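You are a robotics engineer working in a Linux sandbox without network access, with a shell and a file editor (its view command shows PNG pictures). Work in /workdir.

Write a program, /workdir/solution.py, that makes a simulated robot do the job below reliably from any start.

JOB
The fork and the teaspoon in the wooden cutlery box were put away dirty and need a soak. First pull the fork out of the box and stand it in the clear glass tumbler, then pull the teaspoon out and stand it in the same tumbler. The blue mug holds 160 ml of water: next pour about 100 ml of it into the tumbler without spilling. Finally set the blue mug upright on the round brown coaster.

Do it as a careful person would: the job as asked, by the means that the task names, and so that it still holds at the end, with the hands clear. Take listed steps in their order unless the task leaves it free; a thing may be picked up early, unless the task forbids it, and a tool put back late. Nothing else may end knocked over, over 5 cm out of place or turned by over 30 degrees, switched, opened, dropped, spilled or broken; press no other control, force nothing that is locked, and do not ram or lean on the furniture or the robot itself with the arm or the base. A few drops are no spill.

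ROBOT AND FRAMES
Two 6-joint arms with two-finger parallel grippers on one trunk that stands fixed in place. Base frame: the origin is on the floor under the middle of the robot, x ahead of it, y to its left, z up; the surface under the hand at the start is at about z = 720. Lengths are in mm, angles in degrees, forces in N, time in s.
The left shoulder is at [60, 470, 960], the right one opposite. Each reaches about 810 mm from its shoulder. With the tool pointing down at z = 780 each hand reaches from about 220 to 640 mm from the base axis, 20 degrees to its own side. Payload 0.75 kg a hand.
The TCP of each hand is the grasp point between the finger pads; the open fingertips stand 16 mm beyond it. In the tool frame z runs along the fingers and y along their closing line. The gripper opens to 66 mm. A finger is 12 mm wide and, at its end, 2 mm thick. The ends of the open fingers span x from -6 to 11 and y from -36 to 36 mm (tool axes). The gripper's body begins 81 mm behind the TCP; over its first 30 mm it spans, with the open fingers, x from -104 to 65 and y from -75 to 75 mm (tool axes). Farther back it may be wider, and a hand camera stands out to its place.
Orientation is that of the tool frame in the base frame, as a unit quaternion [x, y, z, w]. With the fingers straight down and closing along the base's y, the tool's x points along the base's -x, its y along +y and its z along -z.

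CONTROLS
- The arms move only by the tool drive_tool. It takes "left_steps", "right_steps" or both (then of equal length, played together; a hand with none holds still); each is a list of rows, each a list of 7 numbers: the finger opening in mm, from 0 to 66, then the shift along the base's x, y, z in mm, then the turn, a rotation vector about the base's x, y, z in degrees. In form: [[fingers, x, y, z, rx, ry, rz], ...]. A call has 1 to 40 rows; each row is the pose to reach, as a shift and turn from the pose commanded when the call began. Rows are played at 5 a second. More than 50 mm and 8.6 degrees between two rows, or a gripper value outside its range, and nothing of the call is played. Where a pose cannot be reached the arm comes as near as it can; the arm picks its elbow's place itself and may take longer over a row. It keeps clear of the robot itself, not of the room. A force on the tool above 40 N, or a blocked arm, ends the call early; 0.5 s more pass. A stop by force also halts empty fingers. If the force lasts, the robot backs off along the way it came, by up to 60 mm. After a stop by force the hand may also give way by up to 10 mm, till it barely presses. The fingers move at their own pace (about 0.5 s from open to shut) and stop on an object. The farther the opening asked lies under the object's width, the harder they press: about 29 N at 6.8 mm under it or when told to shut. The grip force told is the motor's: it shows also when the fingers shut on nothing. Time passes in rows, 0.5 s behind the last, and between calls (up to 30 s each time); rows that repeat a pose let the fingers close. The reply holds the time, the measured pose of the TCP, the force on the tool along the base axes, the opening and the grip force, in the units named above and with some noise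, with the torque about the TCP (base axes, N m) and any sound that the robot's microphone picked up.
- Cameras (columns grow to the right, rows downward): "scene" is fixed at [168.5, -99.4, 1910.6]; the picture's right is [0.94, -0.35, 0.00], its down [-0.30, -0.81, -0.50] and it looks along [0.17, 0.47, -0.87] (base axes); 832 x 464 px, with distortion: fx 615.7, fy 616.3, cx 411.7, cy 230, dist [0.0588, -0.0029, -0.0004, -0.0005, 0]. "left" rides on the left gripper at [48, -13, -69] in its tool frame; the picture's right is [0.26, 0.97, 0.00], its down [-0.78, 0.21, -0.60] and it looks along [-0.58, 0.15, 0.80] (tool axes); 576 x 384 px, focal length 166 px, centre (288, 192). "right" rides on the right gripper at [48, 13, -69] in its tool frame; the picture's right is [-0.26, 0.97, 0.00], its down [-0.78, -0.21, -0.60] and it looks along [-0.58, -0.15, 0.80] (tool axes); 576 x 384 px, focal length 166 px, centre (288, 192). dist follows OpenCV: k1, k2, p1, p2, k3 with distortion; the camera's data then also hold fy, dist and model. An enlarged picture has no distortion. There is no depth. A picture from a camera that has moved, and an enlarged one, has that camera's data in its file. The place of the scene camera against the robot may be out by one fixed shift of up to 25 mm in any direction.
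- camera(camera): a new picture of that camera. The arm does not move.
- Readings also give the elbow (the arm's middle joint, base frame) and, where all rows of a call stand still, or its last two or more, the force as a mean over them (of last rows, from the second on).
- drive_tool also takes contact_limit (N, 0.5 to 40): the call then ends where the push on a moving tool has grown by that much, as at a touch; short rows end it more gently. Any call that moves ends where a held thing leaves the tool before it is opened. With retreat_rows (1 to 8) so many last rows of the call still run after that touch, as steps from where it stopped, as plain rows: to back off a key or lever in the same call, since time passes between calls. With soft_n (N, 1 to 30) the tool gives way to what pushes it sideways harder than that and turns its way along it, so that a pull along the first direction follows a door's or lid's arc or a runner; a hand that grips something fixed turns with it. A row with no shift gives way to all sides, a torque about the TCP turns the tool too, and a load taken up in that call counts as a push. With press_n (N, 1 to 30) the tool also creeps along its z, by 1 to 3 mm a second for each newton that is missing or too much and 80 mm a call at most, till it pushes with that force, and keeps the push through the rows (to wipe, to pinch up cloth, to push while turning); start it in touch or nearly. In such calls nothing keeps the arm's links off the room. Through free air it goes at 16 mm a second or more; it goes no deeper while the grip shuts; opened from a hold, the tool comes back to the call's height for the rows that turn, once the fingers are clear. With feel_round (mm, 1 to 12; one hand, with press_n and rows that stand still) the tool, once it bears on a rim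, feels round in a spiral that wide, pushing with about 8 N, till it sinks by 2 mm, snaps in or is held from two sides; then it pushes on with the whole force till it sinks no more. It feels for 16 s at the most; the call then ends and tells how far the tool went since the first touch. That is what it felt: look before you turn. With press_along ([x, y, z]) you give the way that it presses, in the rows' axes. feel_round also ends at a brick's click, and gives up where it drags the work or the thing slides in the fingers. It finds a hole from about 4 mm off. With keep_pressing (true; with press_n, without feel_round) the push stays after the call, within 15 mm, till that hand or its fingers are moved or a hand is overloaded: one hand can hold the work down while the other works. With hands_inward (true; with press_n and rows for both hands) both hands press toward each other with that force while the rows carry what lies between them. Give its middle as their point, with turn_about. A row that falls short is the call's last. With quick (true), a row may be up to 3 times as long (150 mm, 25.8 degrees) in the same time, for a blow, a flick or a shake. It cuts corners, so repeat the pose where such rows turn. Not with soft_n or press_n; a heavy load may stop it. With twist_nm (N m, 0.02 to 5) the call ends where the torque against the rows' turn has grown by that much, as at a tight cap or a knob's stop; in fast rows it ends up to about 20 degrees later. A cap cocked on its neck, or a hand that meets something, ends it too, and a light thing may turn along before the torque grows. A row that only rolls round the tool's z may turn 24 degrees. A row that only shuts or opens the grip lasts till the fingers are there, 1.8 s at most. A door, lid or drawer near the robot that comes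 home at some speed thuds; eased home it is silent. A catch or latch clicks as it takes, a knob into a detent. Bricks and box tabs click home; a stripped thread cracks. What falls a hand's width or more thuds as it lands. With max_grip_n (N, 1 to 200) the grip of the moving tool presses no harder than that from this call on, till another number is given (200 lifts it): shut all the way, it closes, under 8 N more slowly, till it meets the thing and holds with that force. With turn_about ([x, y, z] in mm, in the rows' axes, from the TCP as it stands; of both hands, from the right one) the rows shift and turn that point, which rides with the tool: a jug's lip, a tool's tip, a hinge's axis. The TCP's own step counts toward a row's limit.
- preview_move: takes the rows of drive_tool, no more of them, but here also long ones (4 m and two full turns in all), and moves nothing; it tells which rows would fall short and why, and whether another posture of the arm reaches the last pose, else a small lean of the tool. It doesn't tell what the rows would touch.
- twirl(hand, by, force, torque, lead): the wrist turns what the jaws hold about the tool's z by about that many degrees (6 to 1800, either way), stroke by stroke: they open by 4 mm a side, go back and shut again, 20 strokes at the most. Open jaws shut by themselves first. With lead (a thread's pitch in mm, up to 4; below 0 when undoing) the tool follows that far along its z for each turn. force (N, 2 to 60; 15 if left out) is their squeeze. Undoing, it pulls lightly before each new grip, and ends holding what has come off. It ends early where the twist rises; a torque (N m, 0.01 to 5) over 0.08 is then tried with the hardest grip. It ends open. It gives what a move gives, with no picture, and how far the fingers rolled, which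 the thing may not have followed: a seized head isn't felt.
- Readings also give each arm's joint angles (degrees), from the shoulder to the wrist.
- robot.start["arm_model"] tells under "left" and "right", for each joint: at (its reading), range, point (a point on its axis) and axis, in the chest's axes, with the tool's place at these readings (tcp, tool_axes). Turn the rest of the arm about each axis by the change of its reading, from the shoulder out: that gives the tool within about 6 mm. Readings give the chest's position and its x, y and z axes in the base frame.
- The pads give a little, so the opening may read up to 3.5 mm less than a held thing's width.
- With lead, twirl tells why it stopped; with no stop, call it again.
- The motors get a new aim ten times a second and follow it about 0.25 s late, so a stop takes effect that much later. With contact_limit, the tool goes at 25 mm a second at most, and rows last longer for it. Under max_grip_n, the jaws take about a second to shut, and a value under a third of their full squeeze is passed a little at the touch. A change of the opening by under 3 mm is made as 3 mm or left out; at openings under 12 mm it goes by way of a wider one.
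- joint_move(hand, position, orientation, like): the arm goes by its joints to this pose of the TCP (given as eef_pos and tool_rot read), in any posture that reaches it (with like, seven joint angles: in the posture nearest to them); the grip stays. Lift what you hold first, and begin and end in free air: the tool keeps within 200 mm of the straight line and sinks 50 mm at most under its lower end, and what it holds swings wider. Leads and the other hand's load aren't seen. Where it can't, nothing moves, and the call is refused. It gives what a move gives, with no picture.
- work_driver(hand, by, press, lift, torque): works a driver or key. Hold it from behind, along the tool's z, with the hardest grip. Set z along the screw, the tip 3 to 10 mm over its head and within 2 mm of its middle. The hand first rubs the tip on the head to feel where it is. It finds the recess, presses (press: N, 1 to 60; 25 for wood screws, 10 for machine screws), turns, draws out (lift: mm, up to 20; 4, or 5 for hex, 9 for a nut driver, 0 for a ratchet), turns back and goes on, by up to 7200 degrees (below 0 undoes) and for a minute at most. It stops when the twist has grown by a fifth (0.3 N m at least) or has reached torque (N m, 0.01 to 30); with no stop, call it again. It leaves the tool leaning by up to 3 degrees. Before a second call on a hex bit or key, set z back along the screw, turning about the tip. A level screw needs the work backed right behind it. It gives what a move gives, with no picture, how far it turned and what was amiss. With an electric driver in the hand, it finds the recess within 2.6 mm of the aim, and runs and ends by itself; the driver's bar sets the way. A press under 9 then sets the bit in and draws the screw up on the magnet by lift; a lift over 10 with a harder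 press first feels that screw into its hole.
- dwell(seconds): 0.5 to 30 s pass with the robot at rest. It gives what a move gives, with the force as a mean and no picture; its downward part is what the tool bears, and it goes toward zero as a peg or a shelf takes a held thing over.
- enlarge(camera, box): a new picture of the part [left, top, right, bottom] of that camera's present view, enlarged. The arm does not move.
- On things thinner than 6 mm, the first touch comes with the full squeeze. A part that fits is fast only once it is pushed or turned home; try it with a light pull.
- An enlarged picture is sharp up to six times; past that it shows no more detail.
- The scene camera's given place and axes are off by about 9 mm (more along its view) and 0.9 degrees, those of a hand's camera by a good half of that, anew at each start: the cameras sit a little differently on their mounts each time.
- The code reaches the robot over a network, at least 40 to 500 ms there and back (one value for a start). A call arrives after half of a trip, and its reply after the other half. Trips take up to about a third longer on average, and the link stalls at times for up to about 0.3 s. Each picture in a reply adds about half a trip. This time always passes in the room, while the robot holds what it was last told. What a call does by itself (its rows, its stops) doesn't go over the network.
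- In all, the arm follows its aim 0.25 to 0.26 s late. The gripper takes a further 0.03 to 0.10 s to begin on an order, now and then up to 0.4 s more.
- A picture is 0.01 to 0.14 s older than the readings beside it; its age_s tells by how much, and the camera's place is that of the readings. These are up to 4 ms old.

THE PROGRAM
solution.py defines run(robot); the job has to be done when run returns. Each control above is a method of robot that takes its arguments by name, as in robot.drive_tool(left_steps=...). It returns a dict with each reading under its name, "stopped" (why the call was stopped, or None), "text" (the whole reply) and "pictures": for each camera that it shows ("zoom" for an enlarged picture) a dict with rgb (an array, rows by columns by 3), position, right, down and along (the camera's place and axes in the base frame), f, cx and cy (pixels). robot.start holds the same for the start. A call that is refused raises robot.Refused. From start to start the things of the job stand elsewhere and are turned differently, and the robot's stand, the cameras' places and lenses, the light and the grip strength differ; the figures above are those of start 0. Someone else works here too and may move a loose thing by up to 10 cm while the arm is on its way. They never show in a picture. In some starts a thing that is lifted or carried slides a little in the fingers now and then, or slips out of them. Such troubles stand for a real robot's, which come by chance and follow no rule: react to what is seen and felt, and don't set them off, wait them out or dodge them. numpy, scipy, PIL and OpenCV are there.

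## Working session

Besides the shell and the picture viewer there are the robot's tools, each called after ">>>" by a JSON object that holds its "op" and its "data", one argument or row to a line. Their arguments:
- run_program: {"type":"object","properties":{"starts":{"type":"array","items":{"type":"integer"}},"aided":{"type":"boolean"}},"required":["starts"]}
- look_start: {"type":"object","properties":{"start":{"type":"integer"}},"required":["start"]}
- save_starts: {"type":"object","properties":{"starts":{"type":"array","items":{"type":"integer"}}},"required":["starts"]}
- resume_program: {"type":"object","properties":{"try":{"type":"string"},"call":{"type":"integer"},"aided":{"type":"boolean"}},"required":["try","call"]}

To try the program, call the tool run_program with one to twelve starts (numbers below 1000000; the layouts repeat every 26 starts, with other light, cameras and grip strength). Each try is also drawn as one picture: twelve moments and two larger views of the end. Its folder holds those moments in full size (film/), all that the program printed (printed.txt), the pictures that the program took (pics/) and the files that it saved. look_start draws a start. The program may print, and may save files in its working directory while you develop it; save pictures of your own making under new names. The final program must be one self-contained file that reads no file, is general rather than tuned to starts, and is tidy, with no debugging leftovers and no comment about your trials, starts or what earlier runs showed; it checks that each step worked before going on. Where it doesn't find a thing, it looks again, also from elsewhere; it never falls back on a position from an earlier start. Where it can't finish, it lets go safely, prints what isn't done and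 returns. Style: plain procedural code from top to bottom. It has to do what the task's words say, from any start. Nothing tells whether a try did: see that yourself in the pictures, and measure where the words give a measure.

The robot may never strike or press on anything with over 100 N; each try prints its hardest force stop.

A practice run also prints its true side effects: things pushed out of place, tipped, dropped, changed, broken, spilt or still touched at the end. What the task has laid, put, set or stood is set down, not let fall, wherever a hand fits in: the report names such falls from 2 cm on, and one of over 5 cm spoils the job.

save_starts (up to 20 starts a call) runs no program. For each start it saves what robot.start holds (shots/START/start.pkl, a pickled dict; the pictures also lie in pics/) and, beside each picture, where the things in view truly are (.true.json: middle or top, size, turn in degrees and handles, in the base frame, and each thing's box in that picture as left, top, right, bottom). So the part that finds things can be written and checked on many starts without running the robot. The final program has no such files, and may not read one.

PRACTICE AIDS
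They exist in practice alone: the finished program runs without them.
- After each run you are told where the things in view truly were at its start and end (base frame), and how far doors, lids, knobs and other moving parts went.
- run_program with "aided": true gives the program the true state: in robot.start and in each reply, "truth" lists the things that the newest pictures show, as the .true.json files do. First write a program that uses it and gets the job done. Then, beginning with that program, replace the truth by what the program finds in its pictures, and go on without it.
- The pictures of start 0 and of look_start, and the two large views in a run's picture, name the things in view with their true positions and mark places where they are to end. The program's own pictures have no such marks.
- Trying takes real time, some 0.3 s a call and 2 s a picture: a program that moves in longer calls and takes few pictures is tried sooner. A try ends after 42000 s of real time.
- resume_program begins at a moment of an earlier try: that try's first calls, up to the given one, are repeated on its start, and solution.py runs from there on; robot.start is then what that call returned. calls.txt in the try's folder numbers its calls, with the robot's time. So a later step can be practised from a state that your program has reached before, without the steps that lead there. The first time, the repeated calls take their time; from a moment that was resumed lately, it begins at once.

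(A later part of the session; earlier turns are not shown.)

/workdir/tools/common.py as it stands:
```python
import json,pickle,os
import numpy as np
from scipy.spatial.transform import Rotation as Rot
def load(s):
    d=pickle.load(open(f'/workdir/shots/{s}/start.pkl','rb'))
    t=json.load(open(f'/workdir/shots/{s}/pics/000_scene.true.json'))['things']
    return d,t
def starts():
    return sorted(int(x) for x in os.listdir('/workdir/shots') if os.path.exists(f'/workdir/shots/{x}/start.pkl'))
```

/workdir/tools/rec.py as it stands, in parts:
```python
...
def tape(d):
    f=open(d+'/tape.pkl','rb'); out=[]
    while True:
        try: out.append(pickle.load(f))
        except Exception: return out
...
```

```bash
cd /workdir && cat src/f_job.py
```

```text
def approach(name, planner):
    """Measure a thing, go to the start of the path planned to it, and look once more.

    Returns the path, corrected by that last look, and what else the planner chose.
    """
    for again in range(3):
        was = world[name]
        locate(name, near=planner()[0][0])
        moved = apart(world[name], was) > 14
        if moved and name == "tumbler" and "tumbler" in inside.values():
            sight_in_tumbler([piece for piece in inside if inside[piece] == "tumbler"])
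        (path, choice), planned = planner(), place(world[name])
        travel(path[0])
        if still_there(name) or (again and not moved):
            return shifted(path, place(world[name]) - planned), choice
    raise Trouble("the %s does not stay in its place" % name)


# ---------------------------------------------------------------- the fork and the teaspoon

ABOVE_BOX = {"fork": 4, "teaspoon": 6}
SEEN_AT_REST = {"fork": 0.39, "teaspoon": 0.28}


def sight_in_box(name, spread=(2.5, 2, 2, 1.5, 2, 2.5)):
    """Fit the part of a piece that stands out of the box. Returns its pose and the fit's score."""
    guess = world[name]
    frame = np.concatenate([spine(name)[6:, :3] + [x, 0, z] for x in (-35, 35) for z in (-20, 20)])
    pic = close_view(placed(guess, frame))
    outline = in_view(cutlery_outline(name, ABOVE_BOX[name]), undo(tool()) @ guess, blinds())
    T, score = fit([pic], outline, guess, spread, tries=round(2400 * spread[0]))
    note("piece", name, T, score, pic, guess)
    return T, score


def sight_in_hand():
    """Fit the held piece in the fingers, where they don't hide it. Returns whether it was seen."""
    name, guess = rig["held"], undo(rig["hold"])
    points = spine(name)[:, :3]
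    if unhidden(placed(guess, points), finger_balls(3)).mean() < 0.3:
        return False
    pic = close_view(placed(tool() @ guess, np.concatenate([points - [35, 15, 0], points + [35, 15, 0]])))
    T, score = fit([pic], in_view(cutlery_outline(name), guess, blinds()), guess, [2, 1, 2.5, 4, 2.5, 2], True)
    note("held", name, T, score, pic, guess)
    if score > 0.42:
        rig["hold"] = undo(T)
    return score > 0.42


def sight_in_tumbler(names):
    """Record how these pieces lean in the tumbler, seen from two places or else four. Returns those that don't."""
    toward, roll, lean, aside = grid(np.arange(0, 360, 3), [0, 40, 140, 180, -140, -40], [28, 34, 40],
                                     [-16, -8, 0, 8, 16])
    foot = np.c_[np.sqrt(37**2 - aside**2) - 78 * np.tan(np.radians(lean)), aside, 0 * aside + TUMBLER_FLOOR + 2]
    missing, pics, used = list(names), [], []
    while missing and len(pics) < 4:
        for _ in range(2):
            used.append(vantage("tumbler", world["tumbler"], used, slant=10, margin=60))
            travel(used[-1])
            if measure("tumbler", world["tumbler"]) is None:
                locate("tumbler")
            pics.append(close_view(surround("tumbler", shifted(world["tumbler"], 55 * Z), 58)))
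        for name in list(missing):
            T, score = find_piece(pics[-2:], name, leaning(name, toward, roll, lean, foot))
            if score > SEEN_AT_REST[name]:
                world[name], inside[name] = T, "tumbler"
                missing.remove(name)
    return missing


def take_piece(name):
    grip(CUTLERY_OPENING)
    path, hold = approach("box", lambda: plan_piece(name))
    note("grasp", name, joints_for(path[3]), "steep", np.degrees(np.arcsin(np.hypot(hold[1, 2], hold[2, 2]))).round())
    T, score = sight_in_box(name)
    if score < 0.42:
        other, better = sight_in_box(name, (9, 4, 4, 3, 6, 15))
        if better > max(0.42, score + 0.1):
            world[name] = other
            raise Trouble("the %s has shifted in the box" % name)
    if score < 0.35:
        if name in lifted:
            world[name] = world["tumbler"]
            del inside[name]
        raise Trouble("the %s is not in the box" % name)
    path = shifted(path, place(T) - place(world[name]))
    slide(path[3], 40, 1.5)
    grip(20, 0)
    take_on(name, hold, path[3:])
    play(joints_for(path[4:]), 60, 20)
    note("lifted", reading("grip_width"), reading("finger_force"), place(tool()) - place(path[-1]))
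    if not sight_in_hand():
        world[name], inside[name] = T, "box"
        locate("box")
        if sight_in_box(name)[1] > 0.5:
            rig.update(held=None, hold=None)
            raise Trouble("the fingers missed the " + name)
        take_on(name, hold, path[3:])


def release_piece():
    part_with_load()
    grip(14, 24, 36)
    slide(tool() @ pose([0, 0, -60]), 50)
    grip(OPEN)


def stand_piece(name):
    """Take a piece, stand it in the tumbler and see that it stays there. One that slipped out is looked for first."""
    if not rig["held"] and name not in inside:
        if apart(world[name], world["tumbler"]) < 180 and not sight_in_tumbler([name]):
            return
        world[name], inside[name] = lifted[name][0], "box"
    if not rig["held"]:
        take_piece(name)
    path = approach("tumbler", plan_stand)[0]
    foot = spine(name)[0, :3]
    planned = placed(path @ undo(rig["hold"]), foot)
    sight_in_hand()
    path = shifted(path, planned - placed(path @ undo(rig["hold"]), foot))
    note("stand", name, joints_for(path[-1]))
    play(joints_for(path[:-1]), 50, 20)
    slide(path[-1], 35, 2.5)
    note("snap", "down", world["tumbler"], "tumbler")
    sight_in_hand()
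    if not still_there("tumbler") or apart(tool() @ undo(rig["hold"]) @ pose(foot), world["tumbler"]) > 48:
        play(joints_for(path[::-1]), 50, 20)
        raise Trouble("the %s went past the tumbler" % name)
    release_piece()
    if name in sight_in_tumbler([piece for piece in PROFILES if piece == name or inside.get(piece) == "tumbler"]):
        raise Trouble("the %s does not stand in the tumbler" % name)


# ---------------------------------------------------------------- the mug

FILLING, WANTED, LEEWAY = 160.0, 100.0, 14.0
LIFTING_REACH = 585.0
# A brisk pour as shares of its swing, five a second, and the degrees it goes beyond the tilt that a slow pour needs.
# A slow trickle would leave the lip as scattered drops.
SWING = np.array([0.06, 0.19, 0.38, 0.57, 0.76, 0.91, 0.97, 1, 1, 0.94, 0.76, 0.56, 0.36, 0.17, 0.04, 0, 0])
OVERSWING, STEEPEST = 4.45, 82.0
# What the mug may have done in the fingers (stayed, swung or slid): the slide, the doubt, and a handicap on the score.
HOLD_CHANGES = [(0, [1, 2, 3, 4, 3, 3], 0), (0, [1.5, 5, 8, 9, 5, 7], 0.03), (20, [1, 3, 8, 4, 3, 3], 0.03)]


def volume(level, tilt):
    """Millilitres in the tilted mug under a surface that meets its axis at this height."""
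    x = np.linspace(-1, 1, 101) * MUG_BORE
    depth = np.maximum(np.asarray(level)[..., None] - MUG_FLOOR + np.multiply.outer(np.tan(np.radians(tilt)), x), 0)
    return (2 * np.sqrt(MUG_BORE**2 - x**2) * depth).sum(-1) * (x[1] - x[0]) / 1000


def tilt_keeping(millilitres):
    tilts = np.arange(85.0, 0, -1)
    return np.interp(millilitres, volume(MUG_HEIGHT - MUG_BORE * np.tan(np.radians(tilts)), tilts), tilts)


def water_line(pic, mug):
    """The height at the mug's axis of the plane in which the wall turns cooler in colour, and how clear that step is."""
    viewer, up = place(undo(mug) @ eye(pic, rig["errors"])), mug[2, :3]
    wall, levels = ring(MUG_BORE, 0, count=121)[:, 0], np.arange(8, 80, 0.25)
    points = wall + (levels[:, None] - wall @ up / up[2])[..., None] * Z
    mouth = points + (viewer - points) * (MUG_HEIGHT - points[..., 2:]) / (viewer[2] - points[..., 2:])
    seen = (size(mouth[..., :2]) < MUG_BORE - 1) & (np.abs(points[..., 2] - 51) < 41)
    seen &= unhidden(placed(undo(true_pose(pic["joints"], rig["errors"])) @ mug, points), finger_balls(rig["opening"]))
    warmth = sample(tones(pic), project(pic, placed(mug, points)))[..., 1]
    step = cv2.filter2D(warmth, -1, np.sign(np.arange(-10.0, 11))[:, None] / 10)
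    seen = cv2.erode(seen.astype(np.uint8), np.ones((21, 1)))
    clear = (np.clip(step, -0.1, 0.1) * seen).sum(1) / np.maximum(seen.sum(1), 15)
    return levels[clear.argmax()], clear.max()


def water_in(pic, mug):
    level, clear = water_line(pic, mug)
    note("water", level, "%.3f tilt %.1f ml %.0f w %.1f" % (clear, tilt_of(mug), volume(level, tilt_of(mug)), reading("grip_width")))
    return float(volume(level, tilt_of(mug))) if clear > 0.018 else None


def sight_mug_in_hand():
    """Fit the mug in the fingers, where it can swing and slide. Returns the millilitres seen in it, or None."""
    guess, pinch = undo(rig["hold"]), place(rig["hold"] @ pose([4, 0, 6]))
    pic = close_view(placed(tool() @ guess, np.concatenate([ring(52, 95)[:, 0], ring(36, 8)[:, 0]])))
    if reading("grip_width") < 1:
        part_with_load()
        raise Trouble("the mug is not in the fingers")
    fits, blue, rim = [], marked_blue(pic), in_view(mug_outline, guess, finger_balls(0) * [1, 1, 1, 0.7])
    for slid, spread, handicap in HOLD_CHANGES:
        T, score = fit([blue], rim, guess @ pose(-slid * Z), spread, True, tries=12000, blur=5.0,
                       pivot=pose(pinch + slid * Z, spin(Z, bearing(pinch))))
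        fits.append((T, score - handicap))
    T, score = max(fits, key=lambda result: result[1])
    note("held", "mug", T, score, pic, guess)
    if score < 0.3:
        return None
    rig.update(hold=undo(T), middle=placed(T, 42 * Z))
    return water_in(pic, tool() @ T)


def check_hold():
    """Put the mug back, to be taken anew, once its rim has slid close to the fingertips."""
    if place(rig["hold"])[2] > MUG_HEIGHT - 11 + (180 - tilt_of(rig["hold"])) / 4:
        put_back()
        raise Trouble("the mug slid in the fingers")


def take_mug(planner):
    grip(44)
    path = approach("mug", planner)[0]
    note("grasp", "mug", joints_for(path[2]), "slant %.0f" % (180 - tilt_of(path[2])), "clear", gap(arm_balls(path, 44), ["mug"]).min())
    slide(path[2], 35, 1.2)
    grip(34, 26, 20, 15, 0)
    take_on("mug", undo(world["mug"]) @ tool(), shifted(tool(), np.outer([0, CARRY_HEIGHT], Z)))
    sight_mug_in_hand()
    play(joints()[None], 10, 4, weight=1.0)
    slide(path[3], 25)
    sight_mug_in_hand()
    check_hold()


def release_mug(standing):
    """Lower the mug to a pose till what is under it bears it, open the fingers and draw them out."""
    sight_mug_in_hand()
    slide(shifted(standing, 12 * Z) @ rig["hold"], 40, 2)
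    slide(shifted(standing, -1 * Z) @ rig["hold"], 12)
    play(joints()[None], 10, 4, weight=0.0)
    note("snap", "set", standing, "coaster")
    part_with_load()
    grip(14, 22, 30)
    slide(tool() @ pose([0, 0, -68]), 40)
    grip(OPEN)


def put_back():
    """Return the held thing, if there is one, to where it was taken from."""
    if not rig["held"]:
        return
    way = lifted[rig["held"]]
    above = way[-1] @ rig["hold"]
    if apart(above, tool()) > 25:
        travel(above)
    if rig["held"] == "mug":
        release_mug(way[0])
    else:
        play(joints_for(way[::-1] @ rig["hold"]), 50, 20)
        release_piece()


def carry_mug(spot):
    """Take the mug and stand it on a spot of the table."""
    if not rig["held"]:
        take_mug(lambda: plan_carry(spot))
    path = plan_setting(spot)[0]
    travel(path[0])
    release_mug(path[2] @ undo(rig["hold"]))


def fetch_mug():
    """Where the mug stands too far out for the working arm to lift, have the other arm stand it between the two."""
    worker = nearer_hand("box")
    if rig["held"] or reach_to(world["mug"], worker) > LIFTING_REACH:
        use_hand("left" if worker == "right" else "right")
        carry_mug(free_spot(SIDE))
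        locate("mug")
    use_hand(worker)


def pour():
    """Take the mug and pour the wanted amount in a brisk swing, with another if the water line tells of too little."""
    if not water["full"]:
        water["full"] = water_in(locate("mug"), world["mug"]) or FILLING
    if water["poured"] > WANTED - LEEWAY:
        return
    if not rig["held"]:
        attempt(fetch_mug)
        take_mug(plan_mug)
    heading = HEADINGS[approach("tumbler", plan_pour)[1]]

    def tilted(tilts):
        return joints_for(pour_poses(rig["hold"], heading, np.array(tilts)) @ rig["hold"])

    sight_mug_in_hand()
    check_hold()
    play(tilted(np.linspace(HIGH_TILT, READY_TILT, 6)), 45, 10)
    note("pour", heading, tilted([READY_TILT, 75]).round().tolist())
    sight_mug_in_hand()
    needed = tilt_keeping(water["full"] - WANTED)
    peak = min(needed + OVERSWING, STEEPEST)
    for _ in range(2):
        play(tilted([READY_TILT]), 20, 8)
        steps = np.vstack([joints(), tilted(READY_TILT + SWING * (peak - READY_TILT))])
        if perform(steps, np.ones(len(steps))):
            play(steps[-1:], 90, 28)
        left = sight_mug_in_hand()
        water["poured"] = water["full"] - left if left else WANTED
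        note("poured", peak, water)
        note("snap", "poured", world["tumbler"], "tumbler")
        if water["poured"] > WANTED - LEEWAY:
            break
        reached = peak + tilt_of(tool() @ undo(rig["hold"])) - READY_TILT
        peak = min(reached + 0.8 * (needed - tilt_keeping(left)), STEEPEST)
    play(tilted(np.linspace(READY_TILT, HIGH_TILT, 6)), 45, 10)


def set_mug_down():
    """Set the mug on the coaster, with a new hold if this one won't reach, and see that it stands in its middle."""
    if rig["held"] and setting_merits(rig["hold"][None], on_coaster(), 0.4)[0].max() < 10:
        carry_mug(free_spot({rig["hand"], nearer_hand("coaster")}))
    if rig["held"]:
        check_hold()
        path = approach("coaster", lambda: plan_setting(on_coaster()))[0]
        release_mug(path[2] @ undo(rig["hold"]))
    else:
        use_hand(nearer_hand("coaster"))
        if apart(world["mug"], world["coaster"]) > 40 or not coaster_under_mug(locate("mug")):
            locate("coaster", doubt=12)
        carry_mug(on_coaster())
    pic = locate("mug")
    left = water_in(pic, world["mug"])
    if left:
        water["poured"] = water["full"] - left
    if not coaster_under_mug(pic) or apart(world["mug"], world["coaster"]) > 13:
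        raise Trouble("the mug does not stand in the middle of the coaster")


# ---------------------------------------------------------------- the job

def check_result():
    use_hand(nearer_hand("box"))
    missing = sight_in_tumbler(PROFILES)
    if missing:
        raise Trouble("the %s is no longer seen in the tumbler" % missing[0])
    if abs(water["poured"] - WANTED) > 20:
        raise Trouble("%.0f ml were poured instead of %.0f" % (water["poured"], WANTED))


def back_off():
    """Draw empty fingers back from whatever they are near, or raise what they hold."""
    if rig["held"]:
        rise = np.clip(TABLE + 125 - carried(tool(), load_balls())[:, 2].min(), 0, 45 if rig["held"] == "mug" else 120)
        goal = shifted(tool(), rise * (Z + 0.15 * unit(shoulder() - place(tool()))))
    else:
        grip(max(rig["opening"], 30))
        goal = tool() @ pose([0, 0, -65 * (tool()[2, 3] < TABLE + 190)])
    stopped = follow(joints_for(between(tool(), goal, 6)), 40)
    if stopped and "left the tool" in stopped and rig["held"]:
        part_with_load()


def attempt(step, *things):
    """Do a step of the job, going on from wherever it had got to when it meets trouble."""
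    for _ in range(5):
        try:
            return step(*things)
        except (Trouble, rig["robot"].Refused) as trouble:
            print("Trying again: %s." % trouble)
            note("retry", trouble)
            back_off()
    return step(*things)


def clear_hand():
    """Put back what the hand still holds and take the arm away from the table."""
    try:
        attempt(put_back)
        attempt(park)
    except (Trouble, rig["robot"].Refused) as trouble:
        print("The %s hand could not be cleared: %s." % (rig["hand"], trouble))


def run(robot):
    rig.update(robot=robot, readings=robot.start)
    resting.clear()
    water.update(full=None, poured=0.0)
    to_do = ["stand the fork", "stand the teaspoon", "pour the water", "set the mug on the coaster", "confirm the result"]
    try:
        attempt(chart_table)
        attempt(fetch_mug)
        attempt(stand_piece, "fork")
        to_do.pop(0)
        attempt(stand_piece, "teaspoon")
        to_do.pop(0)
        attempt(pour)
        to_do.pop(0)
        attempt(set_mug_down)
        to_do.pop(0)
        check_result()
        print("The job is done: about %.0f ml were poured." % water["poured"])
    except (Trouble, robot.Refused) as trouble:
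        print("Stopping, since %s. Not done: %s." % (trouble, ", ".join(to_do)))
        note("stop", trouble)
        back_off()
    clear_hand()
```

```bash
cd /workdir && cat tools/build.py && cat v/dev.py && cat v/resume.py && cat v/exp20.py && cat tools/sm.sh tools/lg.sh && cat tools/ed.py && cat tools/look2.py && cat tools/dbg.py
```

```text
"build.py [extra.py] -> prog.py (all src parts) and a dev solution.py that records a tape"
import glob,sys
src=''.join(open(f).read() for f in sorted(glob.glob('/workdir/src/[a-z]_*.py')))
open('/workdir/tools/prog.py','w').write(src)
if len(sys.argv)>1 and sys.argv[1]=='final': open('/workdir/solution.py','w').write(src)
elif len(sys.argv)>1:
    open('/workdir/solution.py','w').write(src+'\n\nimport sys,pickle; sys.path.insert(0,"/workdir/tools")\nfrom rec import *\nfrom lay import things\n'+open(sys.argv[1]).read())
N=[0]
def keep(pic,tag,**kw):
    N[0]+=1; d={k:v for k,v in pic.items() if isinstance(k,str) and k not in('tones','edges')}
    pickle.dump(dict(d,rig={k:v for k,v in rig.items() if k not in('robot','readings')},world=dict(world),**kw),open('%02d_%s.pkl'%(N[0],tag.replace(' ','_')),'wb')); return pic
LOG=open('log.txt','w')
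def say(*a): print(*a,file=LOG,flush=True)
def note(kind,*a):
    head='%3d c%d t%d %s'%(N[0]+1,rig['robot'].n,rig['readings']['time_s'],kind)
    if kind in('measure','piece','held'):
        name,T,sc,pic,guess=a; keep(pic,kind+'_'+name,T=T,guess=guess,name=name,kind=kind,score=sc); d=undo(guess)@T
        say(head,name,'%.2f'%sc,place(T),'moved',place(d),turn_vector(axes(d)),rig['errors'][1:7] if name=='box' else '')
    elif kind=='hand':
        say(head,np.round(a[0],2).tolist()); [keep(p,'survey') for p in a[1]]
    elif kind=='pic': keep(a[1],a[0]); say(head,a[0])
    elif kind=='likely': say(head,a[0],place(a[1]),'%.2f'%a[2])
    elif kind=='snap':
        tag,T,name=a
        if SNAP: keep(wide_view(),tag,T=T,name=name,kind='snap'); keep(rig['robot'].enlarge(camera='scene',box=scene_box(place(T)+(0 if name in PROFILES else 90)*Z))['pictures']['zoom'],'scene')
        say(head,tag,place(tool()),'w',reading('grip_width'))
    else: say(head,*a)
SNAP=False
def scene_box(p,half=70):
    pic=rig['robot'].start['pictures']['scene']; u,v=pixels(pic,placed(undo(camera_pose(pic)),p))
    u=np.clip(u,half*1.5,832-half*1.5); v=np.clip(v,half,464-half)
    return [int(u-half*1.5),int(v-half),int(u+half*1.5),int(v+half)]
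_follow=follow
def follow(path,*a,**k):
    st=_follow(path,*a,**k)
    if st: say('     c%d follow'%rig['robot'].n,st and 'STOP' or '','err',path[-1]-joints(),'lever',levers(joints()).round(),'F',np.array(reading('force')).round(),'q',joints().round(),'w',reading('grip_width'),reading('finger_force'))
    return st
_run=run
def run(robot):
    import time; t=time.process_time()
    r=Rec(robot); r.say=say; r.held=lambda:rig.get('held')
    try: _run(r)
    except Exception as e:
        import traceback; say(traceback.format_exc()); print('FAILED',repr(e))
    finally: say('cpu %.0f'%(time.process_time()-t))
import glob
def restore(robot,d,n):
    p=pickle.load(open(glob.glob('/workdir/runs/%s/%02d_*.pkl'%(d,n))[0],'rb')); take_hand(p['rig']['hand']); rig.update(p['rig']); world.update(p['world'])
    s=pickle.load(open('/workdir/runs/%s/01_survey.pkl'%d,'rb')); rig.update({k:s[k] for k in('f','cx','cy')})
    st=dict(robot.start); st['pictures']=pickle.load(open('/workdir/shots/%d/start.pkl'%(int(d.split('start')[1])%26),'rb'))['pictures']; robot.start=st
    rig.update(robot=robot,readings=st)
    if 'right_eef_pos' not in st: rest()
    return p
exec(open('/workdir/v/dev.py').read())
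import glob,os
exec(open('/workdir/v/resume.py').read())
CFG=eval(open('/workdir/v/cfg.txt').read())
def _run(robot):
    restore(robot,CFG['dir'],CFG['pic'])
    rig['opening']=44
    if CFG['deeper']: slide(shifted(tool(),-CFG['deeper']*Z),30,1.0)
    grip(34,26,20,15,0)
    take_on("mug", undo(world["mug"]) @ tool(), shifted(tool(), np.outer([0, 50], Z)))
    T0=tool()
    sight_mug_in_hand()
    try:
        play(joints()[None], 10, 4, weight=1.0)
        slide(shifted(T0,35*Z),25)
        sight_mug_in_hand()
        slide(shifted(T0,CFG['up']*Z),CFG['speed'])
        sight_mug_in_hand()
    except Trouble as e:
        print(e, 'tool rose',place(tool())-place(T0), notes(rig['readings']))
        grip(50); keep(wide_view(),'after')
#!/bin/bash
# sm.sh run : one short summary per start
for d in /workdir/runs/$1_start*; do python3 - $d <<'P'
import sys,re
d=sys.argv[1]; L=open(d+'/log.txt').read(); s=int(d.split('start')[1])
f=lambda p:' '.join(re.findall(p,L))
lo=lambda p:min(re.findall(p,L) or ['-'])
moved=sorted(set(re.findall(r'TRUTH c\d+ ([a-z ]+?) \[',L))-{'fork','teaspoon'})
print('%d(L%d) t%s'%(s,s%26,re.findall(r' t(\d+) ',L)[-1]),'hand',[round((float(a)+float(b))/2,2) for a,b in re.findall(r'hand \[(\S+), (\S+),',L)],'min box',lo(r'measure box (\S+)'),'tum',lo(r'measure tumbler (\S+)'),'mug',lo(r'measure mug (\S+)'),'coa',lo(r'measure coaster (\S+)'),'hf',lo(r'held fork (\S+)'),'ht',lo(r'held teaspoon (\S+)'),'hm',lo(r'held mug (\S+)'),'pf',lo(r'piece fork (\S+)'),'pt',lo(r'piece teaspoon (\S+)'),'| slant',f(r'slant (\S+)'),'ml',' '.join(m for t,m in re.findall(r'tilt (\S+) ml (\d+)',L) if float(t)<4),'poured',f(r"'poured': (\d+)"),'off',f(r' off (\d+)'),'moved',moved,'stops',L.count('STOP'),'retries',L.count('retry'))
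P
done
#!/bin/bash
# lg.sh run_start from_pic [to_pic]
f=/workdir/runs/${1/_/_start}/log.txt
awk -v a=$2 -v b=${3:-999} '{ if ($1 ~ /^[0-9]+$/) n=$1; if (n>=a && n<=b) print }' $f | grep -v "likely\|File \|^    [a-z_(]\|\^\^\|Traceback\|^$\| seen " | sed 's/  */ /g; s/np.int64//g' | cut -c1-170
def sub(p,*pairs):
    s=open(p).read()
    for a,b in pairs:
        assert s.count(a)==1,(p,a,s.count(a)); s=s.replace(a,b)
    open(p,'w').write(s)
def cut(p,a,b,new):
    s=open(p).read(); i=s.index(a); j=s.index(b,i) if b else len(s); open(p,'w').write(s[:i]+new+s[j:])
"look2.py cols scale dir:n,n-m dir:n ... : like look.py over several runs"
import sys; sys.path.insert(0,'/workdir/tools')
from dbg import *
def one(d,n):
    f=glob.glob('/workdir/runs/%s/%02d_*.pkl'%(d,n))[0]; p=L(f); k=p.get('kind'); im=bgr(p)
    if k=='measure': im=draw(p,p['T'],OUTLINES[p['name']])
    elif k in('piece','held') and p['name'] in PROFILES: im=draw(p,p['T'],cutlery_outline(p['name']),k=='held')
    elif k=='held': im=draw(p,p['T'],mug_outline,True)
    if im.shape[1]>600: im=cv2.resize(im,(576,int(576*im.shape[0]/im.shape[1])),interpolation=cv2.INTER_AREA)
    return im,d.split('start')[1]+':'+f.split('/')[-1][:-4]+(' %.2f'%p['score'] if 'score' in p else '')
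if __name__=='__main__':
    out=[one(a.split(':')[0].replace('_','_start'),k) for a in sys.argv[3:] for r in a.split(':')[1].split(',') for k in range(int(r.split('-')[0]),int(r.split('-')[-1])+1)]
    show([o[0] for o in out],int(sys.argv[1]),float(sys.argv[2]),[o[1] for o in out])
import sys,pickle,glob
sys.path.insert(0,'/workdir/tools')
from prog import *
import prog
from mont import mont
from rec import tape,Play
from lay import layout
np.set_printoptions(precision=1,suppress=True,linewidth=200)
def L(f):
    pic=pickle.load(open(f,'rb'))
    if 'balance' not in pic:
        fs=sorted(glob.glob(f.rsplit('/',1)[0]+'/*_survey.pkl')); c=np.roll(pickle.load(open(fs[-1],'rb'))['rgb'],110,1)[-25:,:220].mean((0,1))/[1,1.04,1.08] if fs else np.ones(3); pic['balance']=c.mean()/c
    if 'rig' in pic: rig.update(pic['rig'])
    if 'world' in pic: world.clear(); world.update(pic['world'])
    if len(rig.get('doubt',[]))==13: d=np.eye(19); d[6:,6:]=rig['doubt']; rig['doubt']=d
    return pic
def bgr(pic,gamma=0.7): return (255*(pic['rgb'][:,:,::-1]/255.)**gamma).astype(np.uint8).copy()
def draw(pic,T,outline,in_hand=False,im=None,col=(0,255,0),k=1):
    if im is None:
        im=bgr(pic); im=cv2.resize(im,None,fx=k,fy=k,interpolation=cv2.INTER_CUBIC)
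    if callable(outline): outline=outline(place(undo(T)@eye(pic,rig['errors'],in_hand)))
    for a,b in (project(pic,placed(T,outline),in_hand)+.5)*k-.5:
        m=(a+b)/2; a=m+(a-m)*0.35; b=m+(b-m)*.35
        if np.abs(m).max()<5000: cv2.line(im,tuple((a*16).astype(int)),tuple((b*16).astype(int)),col,1,cv2.LINE_AA,4)
    return im
def show(ims,cols=3,scale=1,labels=None): mont(ims,'/workdir/v/a.png',cols,scale,labels)
```

```bash
cd /workdir && ls runs | tail -30 && ls runs/039_start95 | head -100 && df -h . | tail -1 && nproc
```

```text
034_start66
034_start76
034_start77
035_start102
035_start103
035_start71
035_start73
035_start78
035_start79
035_start80
035_start81
035_start83
035_start84
035_start86
035_start92
036_start81
037_start81
038_start81
039_start104
039_start105
039_start107
039_start109
039_start112
039_start118
039_start128
039_start129
039_start88
039_start90
039_start95
039_start98
01_survey.pkl
02_survey.pkl
03_survey.pkl
04_survey.pkl
05_survey.pkl
06_survey.pkl
07_survey.pkl
08_measure_box.pkl
09_measure_box.pkl
10_measure_box.pkl
11_measure_box.pkl
12_measure_coaster.pkl
13_measure_mug.pkl
14_measure_tumbler.pkl
15_measure_box.pkl
16_measure_box.pkl
17_piece_fork.pkl
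18_held_fork.pkl
19_measure_tumbler.pkl
20_held_fork.pkl
21_held_fork.pkl
22_measure_tumbler.pkl
23_measure_tumbler.pkl
24_measure_tumbler.pkl
25_piece_fork.pkl
26_piece_fork.pkl
27_measure_box.pkl
28_measure_box.pkl
29_piece_teaspoon.pkl
30_held_teaspoon.pkl
31_measure_tumbler.pkl
32_held_teaspoon.pkl
33_held_teaspoon.pkl
34_measure_tumbler.pkl
35_measure_tumbler.pkl
36_measure_tumbler.pkl
37_piece_fork.pkl
38_piece_fork.pkl
39_piece_teaspoon.pkl
40_piece_teaspoon.pkl
41_measure_tumbler.pkl
42_measure_tumbler.pkl
43_piece_teaspoon.pkl
44_piece_teaspoon.pkl
45_measure_mug.pkl
46_measure_mug.pkl
47_measure_mug.pkl
48_held_mug.pkl
49_held_mug.pkl
50_measure_tumbler.pkl
51_held_mug.pkl
52_held_mug.pkl
53_held_mug.pkl
54_measure_coaster.pkl
55_held_mug.pkl
56_measure_mug.pkl
57_measure_tumbler.pkl
58_measure_tumbler.pkl
59_piece_fork.pkl
60_piece_fork.pkl
61_piece_teaspoon.pkl
62_piece_teaspoon.pkl
63_measure_tumbler.pkl
64_measure_tumbler.pkl
65_piece_teaspoon.pkl
66_piece_teaspoon.pkl
calls.txt
film
film.png
log.txt
pics
printed.txt
solution.py
tape.pkl
/dev/vda        252G  6.6G   75G   9% /
2
```

```bash
cd /workdir && cp -r src src_ctx8 && cat tools/rec.py && python3 - <<'E'
import sys; sys.path.insert(0,'tools')
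from rec import tape
import glob,collections
c=collections.Counter()
for d in sorted(glob.glob('runs/039_*')+glob.glob('runs/035_*')):
    t=tape(d) if False else None
    import pickle
    f=open(d+'/tape.pkl','rb'); n=0
    while True:
        try: x=pickle.load(f)
        except EOFError: break
        r=x[-1] if isinstance(x,tuple) else x
        if isinstance(r,dict) and r.get('heard'): print(d,n,x[0] if isinstance(x,tuple) else '',repr(r['heard']))
        n+=1
E
bash tools/lg.sh 039_95 12 34; cat tools/lay.py | head -30
```

```text
"dev wrapper: records every call and reply; replays them offline"
import pickle, types, numpy as np, time
np.set_printoptions(precision=1,suppress=True,linewidth=200)
def notes(r): return [l for l in r.get('text','').split('\n') if l and not l.startswith(('left_','right_','chest','time','left joints','right joints','picture','Picture'))]
class Rec:
    def __init__(s,robot):
        s.robot=robot; s.start=robot.start; s.Refused=robot.Refused; s.f=open('tape.pkl','wb'); pickle.dump(robot.start,s.f); s.n=0; s.seen={}; [s.seen.setdefault(x['name'],[]).append(np.array(x['centre'])) for x in robot.start.get('truth',[])]
    def __getattr__(s,name):
        def call(**kw):
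            try: r=getattr(s.robot,name)(**kw)
            except s.Refused as e:
                pickle.dump((name,kw,str(e)),s.f); s.f.flush(); raise
            s.n+=1; pickle.dump((name,kw,{k:v for k,v in r.items() if k!='pictures'}),s.f); s.f.flush()
            for x in r.get('truth',[]):
                c=np.array(x['centre']); olds=s.seen.setdefault(x['name'],[]); i=np.argmin([np.linalg.norm(o-c) for o in olds]) if olds else -1
                if i<0 or (x['name'] in('mug','lid') and np.linalg.norm(olds[i]-c)>125 and len(olds)<(2 if x['name']=='mug' else 3)): olds.append(c)
                elif np.linalg.norm(olds[i]-c)>4:
                    if x['name']!=s.held(): s.say('   TRUTH c%d'%s.n,x['name'],olds[i],'->',c,x.get('yaw'))
                    olds[i]=c
            if name=='drive_tool' and (r['stopped'] or 'out of reach' in r['text']): s.say('   [c%d t=%.0f]'%(s.n,r['time_s']),notes(r)[-1][:110])
            return r
        return call
def tape(d):
    f=open(d+'/tape.pkl','rb'); out=[]
    while True:
        try: out.append(pickle.load(f))
        except Exception: return out
class Play:
    class Refused(Exception): pass
    def __init__(s,d):
        s.t=tape(d); s.start=s.t[0]; s.n=0
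    def __getattr__(s,name):
        def call(**kw):
            s.n+=1; n,k,r=s.t[s.n]
            if n!=name: raise SystemExit('diverged at %d: %s vs %s'%(s.n,name,n))
            if isinstance(r,str): raise s.Refused(r)
            return r
        return call
runs/035_start81 201 drive_tool 'thud'
runs/039_start95 108 drive_tool 'thud'
 12 c41 t71 measure coaster 0.73 [458.3 -68. 724. ] moved [-1.7 -4. 4. ] [ 0.8 0.4 -0. ] 
 13 c44 t76 measure mug 0.86 [301.3 44.8 727.1] moved [-2.7 -5.2 7.1] [ 0.8 0.4 -0. ] 
 14 c47 t82 measure tumbler 0.67 [ 232.4 -229.7 720.6] moved [0.4 2.3 0.6] [0.5 0. 0. ] 
 15 c51 t92 measure box 0.75 [ 610.1 -205.1 721.2] moved [ 2. -2.3 1.2] [ 0.4 0.3 -0. ] [-0.3 -0.1 -2.2 1.5 0.1 -0.3]
 16 c54 t98 measure box 0.67 [ 613.8 -206.4 720.3] moved [ 3.3 -0.6 -0.9] [ 0.6 -0.5 1.1] [-0.3 -0.1 -2.2 1.5 0.1 -0.3]
 17 c54 t98 grasp fork [ 45.2 48.9 65.2 -56.5 50.2 72.8] steep 40.0
 17 c56 t100 piece fork 0.67 [ 592.4 -127.8 864.8] moved [ 2.2 -1.1 1.5] [-0. -0.9 -4.4] 
 18 c60 t108 slid [ 0.4 -0.4 0.6]
 18 c62 t113 lifted 2.4 27.9 [-0.3 -0.5 0.2]
 18 c64 t114 held fork 0.70 [ 2.8 -1.9 2.6] moved [ 0.5 -1.5 1.6] [ 2.4 -0.3 -2.7] 
 19 c64 t114 plan stand the fork 161.0
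 19 c68 t126 measure tumbler 0.72 [ 231.9 -230.4 720.2] moved [-0.6 0.1 -0.3] [ 0.6 0.3 -0. ] 
 20 c68 t126 plan stand the fork 161.0
 20 c71 t131 held fork 0.77 [ 3.1 -3.1 3.5] moved [ 0.6 -1.3 -0.4] [0.5 0.4 0. ] 
 21 c71 t131 stand fork [ 31.5 -0.9 135. 31.1 71.7 -150.6]
 21 c73 t137 slid [-1.5 0.7 -0.3]
 21 c73 t137 snap down [ 177.9 -287.9 892.3] w 2.4
 21 c75 t138 held fork 0.75 [ 3.7 -3.5 4.9] moved [ 0.7 -0.8 -1.2] [-0.5 -0.6 -1.1] 
 22 c77 t140 measure tumbler 0.77 [ 233. -230.1 723.3] moved [0.6 1.3 3.1] [0.3 0. 0. ] 
 23 c83 t150 measure tumbler 0.77 [ 231.2 -229.7 722.3] moved [-1.9 0.9 -1. ] [ 0.7 0.8 -0. ] 
 24 c88 t160 measure tumbler 0.78 [ 232.6 -229. 721.5] moved [ 0.2 1.9 -0.8] [0.9 0.1 0. ] 
 25 c90 t161 piece fork 0.54 [ 170.3 -293.9 866.8] moved [0. 0. 0.] [0. 0. 0.] 
 26 c90 t161 piece fork 0.29 [ 167.6 -293.3 865.7] moved [ 2.3 1.7 -1.1] [-0.6 3.3 2.2] 
 27 c94 t169 measure box 0.78 [ 610. -205.2 721.2] moved [-3. 2.1 0.9] [ 0.4 0.3 -0.9] [-0.3 -0.1 -2.2 1.5 0.1 -0.3]
 28 c97 t176 measure box 0.74 [ 610. -205.8 722.1] moved [-0.5 0.1 0.9] [ 0.1 0.2 -0.2] [-0.3 -0.1 -2.2 1.5 0.1 -0.3]
 29 c97 t176 grasp teaspoon [ 38.1 50.4 69.5 -64.4 35. 51.2] steep 32.0
 29 c99 t177 piece teaspoon 0.57 [ 636.3 -158.8 832.9] moved [ 0.2 1.1 -0.1] [-1.2 0.5 3.4] 
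 30 c103 t185 slid [-2. -0.2 -3.1]
 30 c105 t189 lifted 0.0 22.3 [2.4 1.1 6. ]
 30 c107 t191 held teaspoon 0.71 [ 3.1 -1. 2.6] moved [ 0.1 -0.3 1.4] [-2.1 -2.8 -2. ] 
 31 c107 t191 plan stand the teaspoon 95.0
 31 c110 t199 measure tumbler 0.64 [ 233.2 -231. 719.6] moved [ 0.5 -0.6 -1.9] [-0.2 -0.2 -0. ] 
 32 c110 t199 plan stand the teaspoon 96.0
 32 c113 t206 held teaspoon 0.15 [6.8 1. 3. ] moved [-1.8 -0. -3.9] [-15.1 3. -2.1] 
 33 c113 t206 stand teaspoon [ 78.2 14.9 127.2 -53.6 53. 100.9]
 33 c116 t213 slid [-0.3 -1.1 -0.2]
 33 c116 t213 snap down [ 256.7 -185.8 851.3] w 0.0
 33 c118 t214 held teaspoon 0.18 [ 1.7 -1. 3.1] moved [1.3 0.6 0.7] [15. -2.7 1. ] 
 34 c120 t216 measure tumbler 0.78 [ 232.1 -230.1 723.7] moved [-0.9 0.6 4.1] [-0.1 -0.3 0. ] 
import sys; sys.path.insert(0,'/workdir/tools')
from common import *
def layout(s):
    t=json.load(open(f'/workdir/shots/{s}/pics/000_scene.true.json'))['things']
    for c in('left','right'):
        t+=[x for x in json.load(open(f'/workdir/shots/{s}/pics/000_{c}.true.json'))['things'] if not any(x['name']==y['name'] and x['centre']==y['centre'] for y in t)]
    return things(t)
def things(t):
    L={}
    for x in sorted(t,key=lambda x:-x['centre'][1]):
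        n=x['name']; c=np.array(x['centre'][:2])
        if n=='mug':
            if 'mug' in L: L['white']=L['mug']
            d=np.array([np.cos(np.radians(x['yaw'])),np.sin(np.radians(x['yaw']))]); L['mug']=(*(c-19*d),x['yaw'])
        elif n=='kettle lid': d=c-x['pivot'][:2]; L['kettle']=(*c,np.degrees(np.arctan2(-d[1],-d[0])))
        elif n not in('lid','kettle','sugar bowl lid'): L[n]=(*c,x.get('yaw',0))
    return L
if __name__=='__main__':
    d,t=load(7); print(set(x['name'] for s in starts() for x in load(s)[1]))
    for s in range(26):
        if s in(13,23): continue
        L=layout(s); print(s,' '.join('%s(%d,%d%s)'%(k[:4],*L[k][:2],',%d'%L[k][2] if k in('mug','kettle','white') else '') for k in('fork','tumbler','mug','coaster','kettle','coffee jar','white','sugar bowl','water bottle') if k in L))
```

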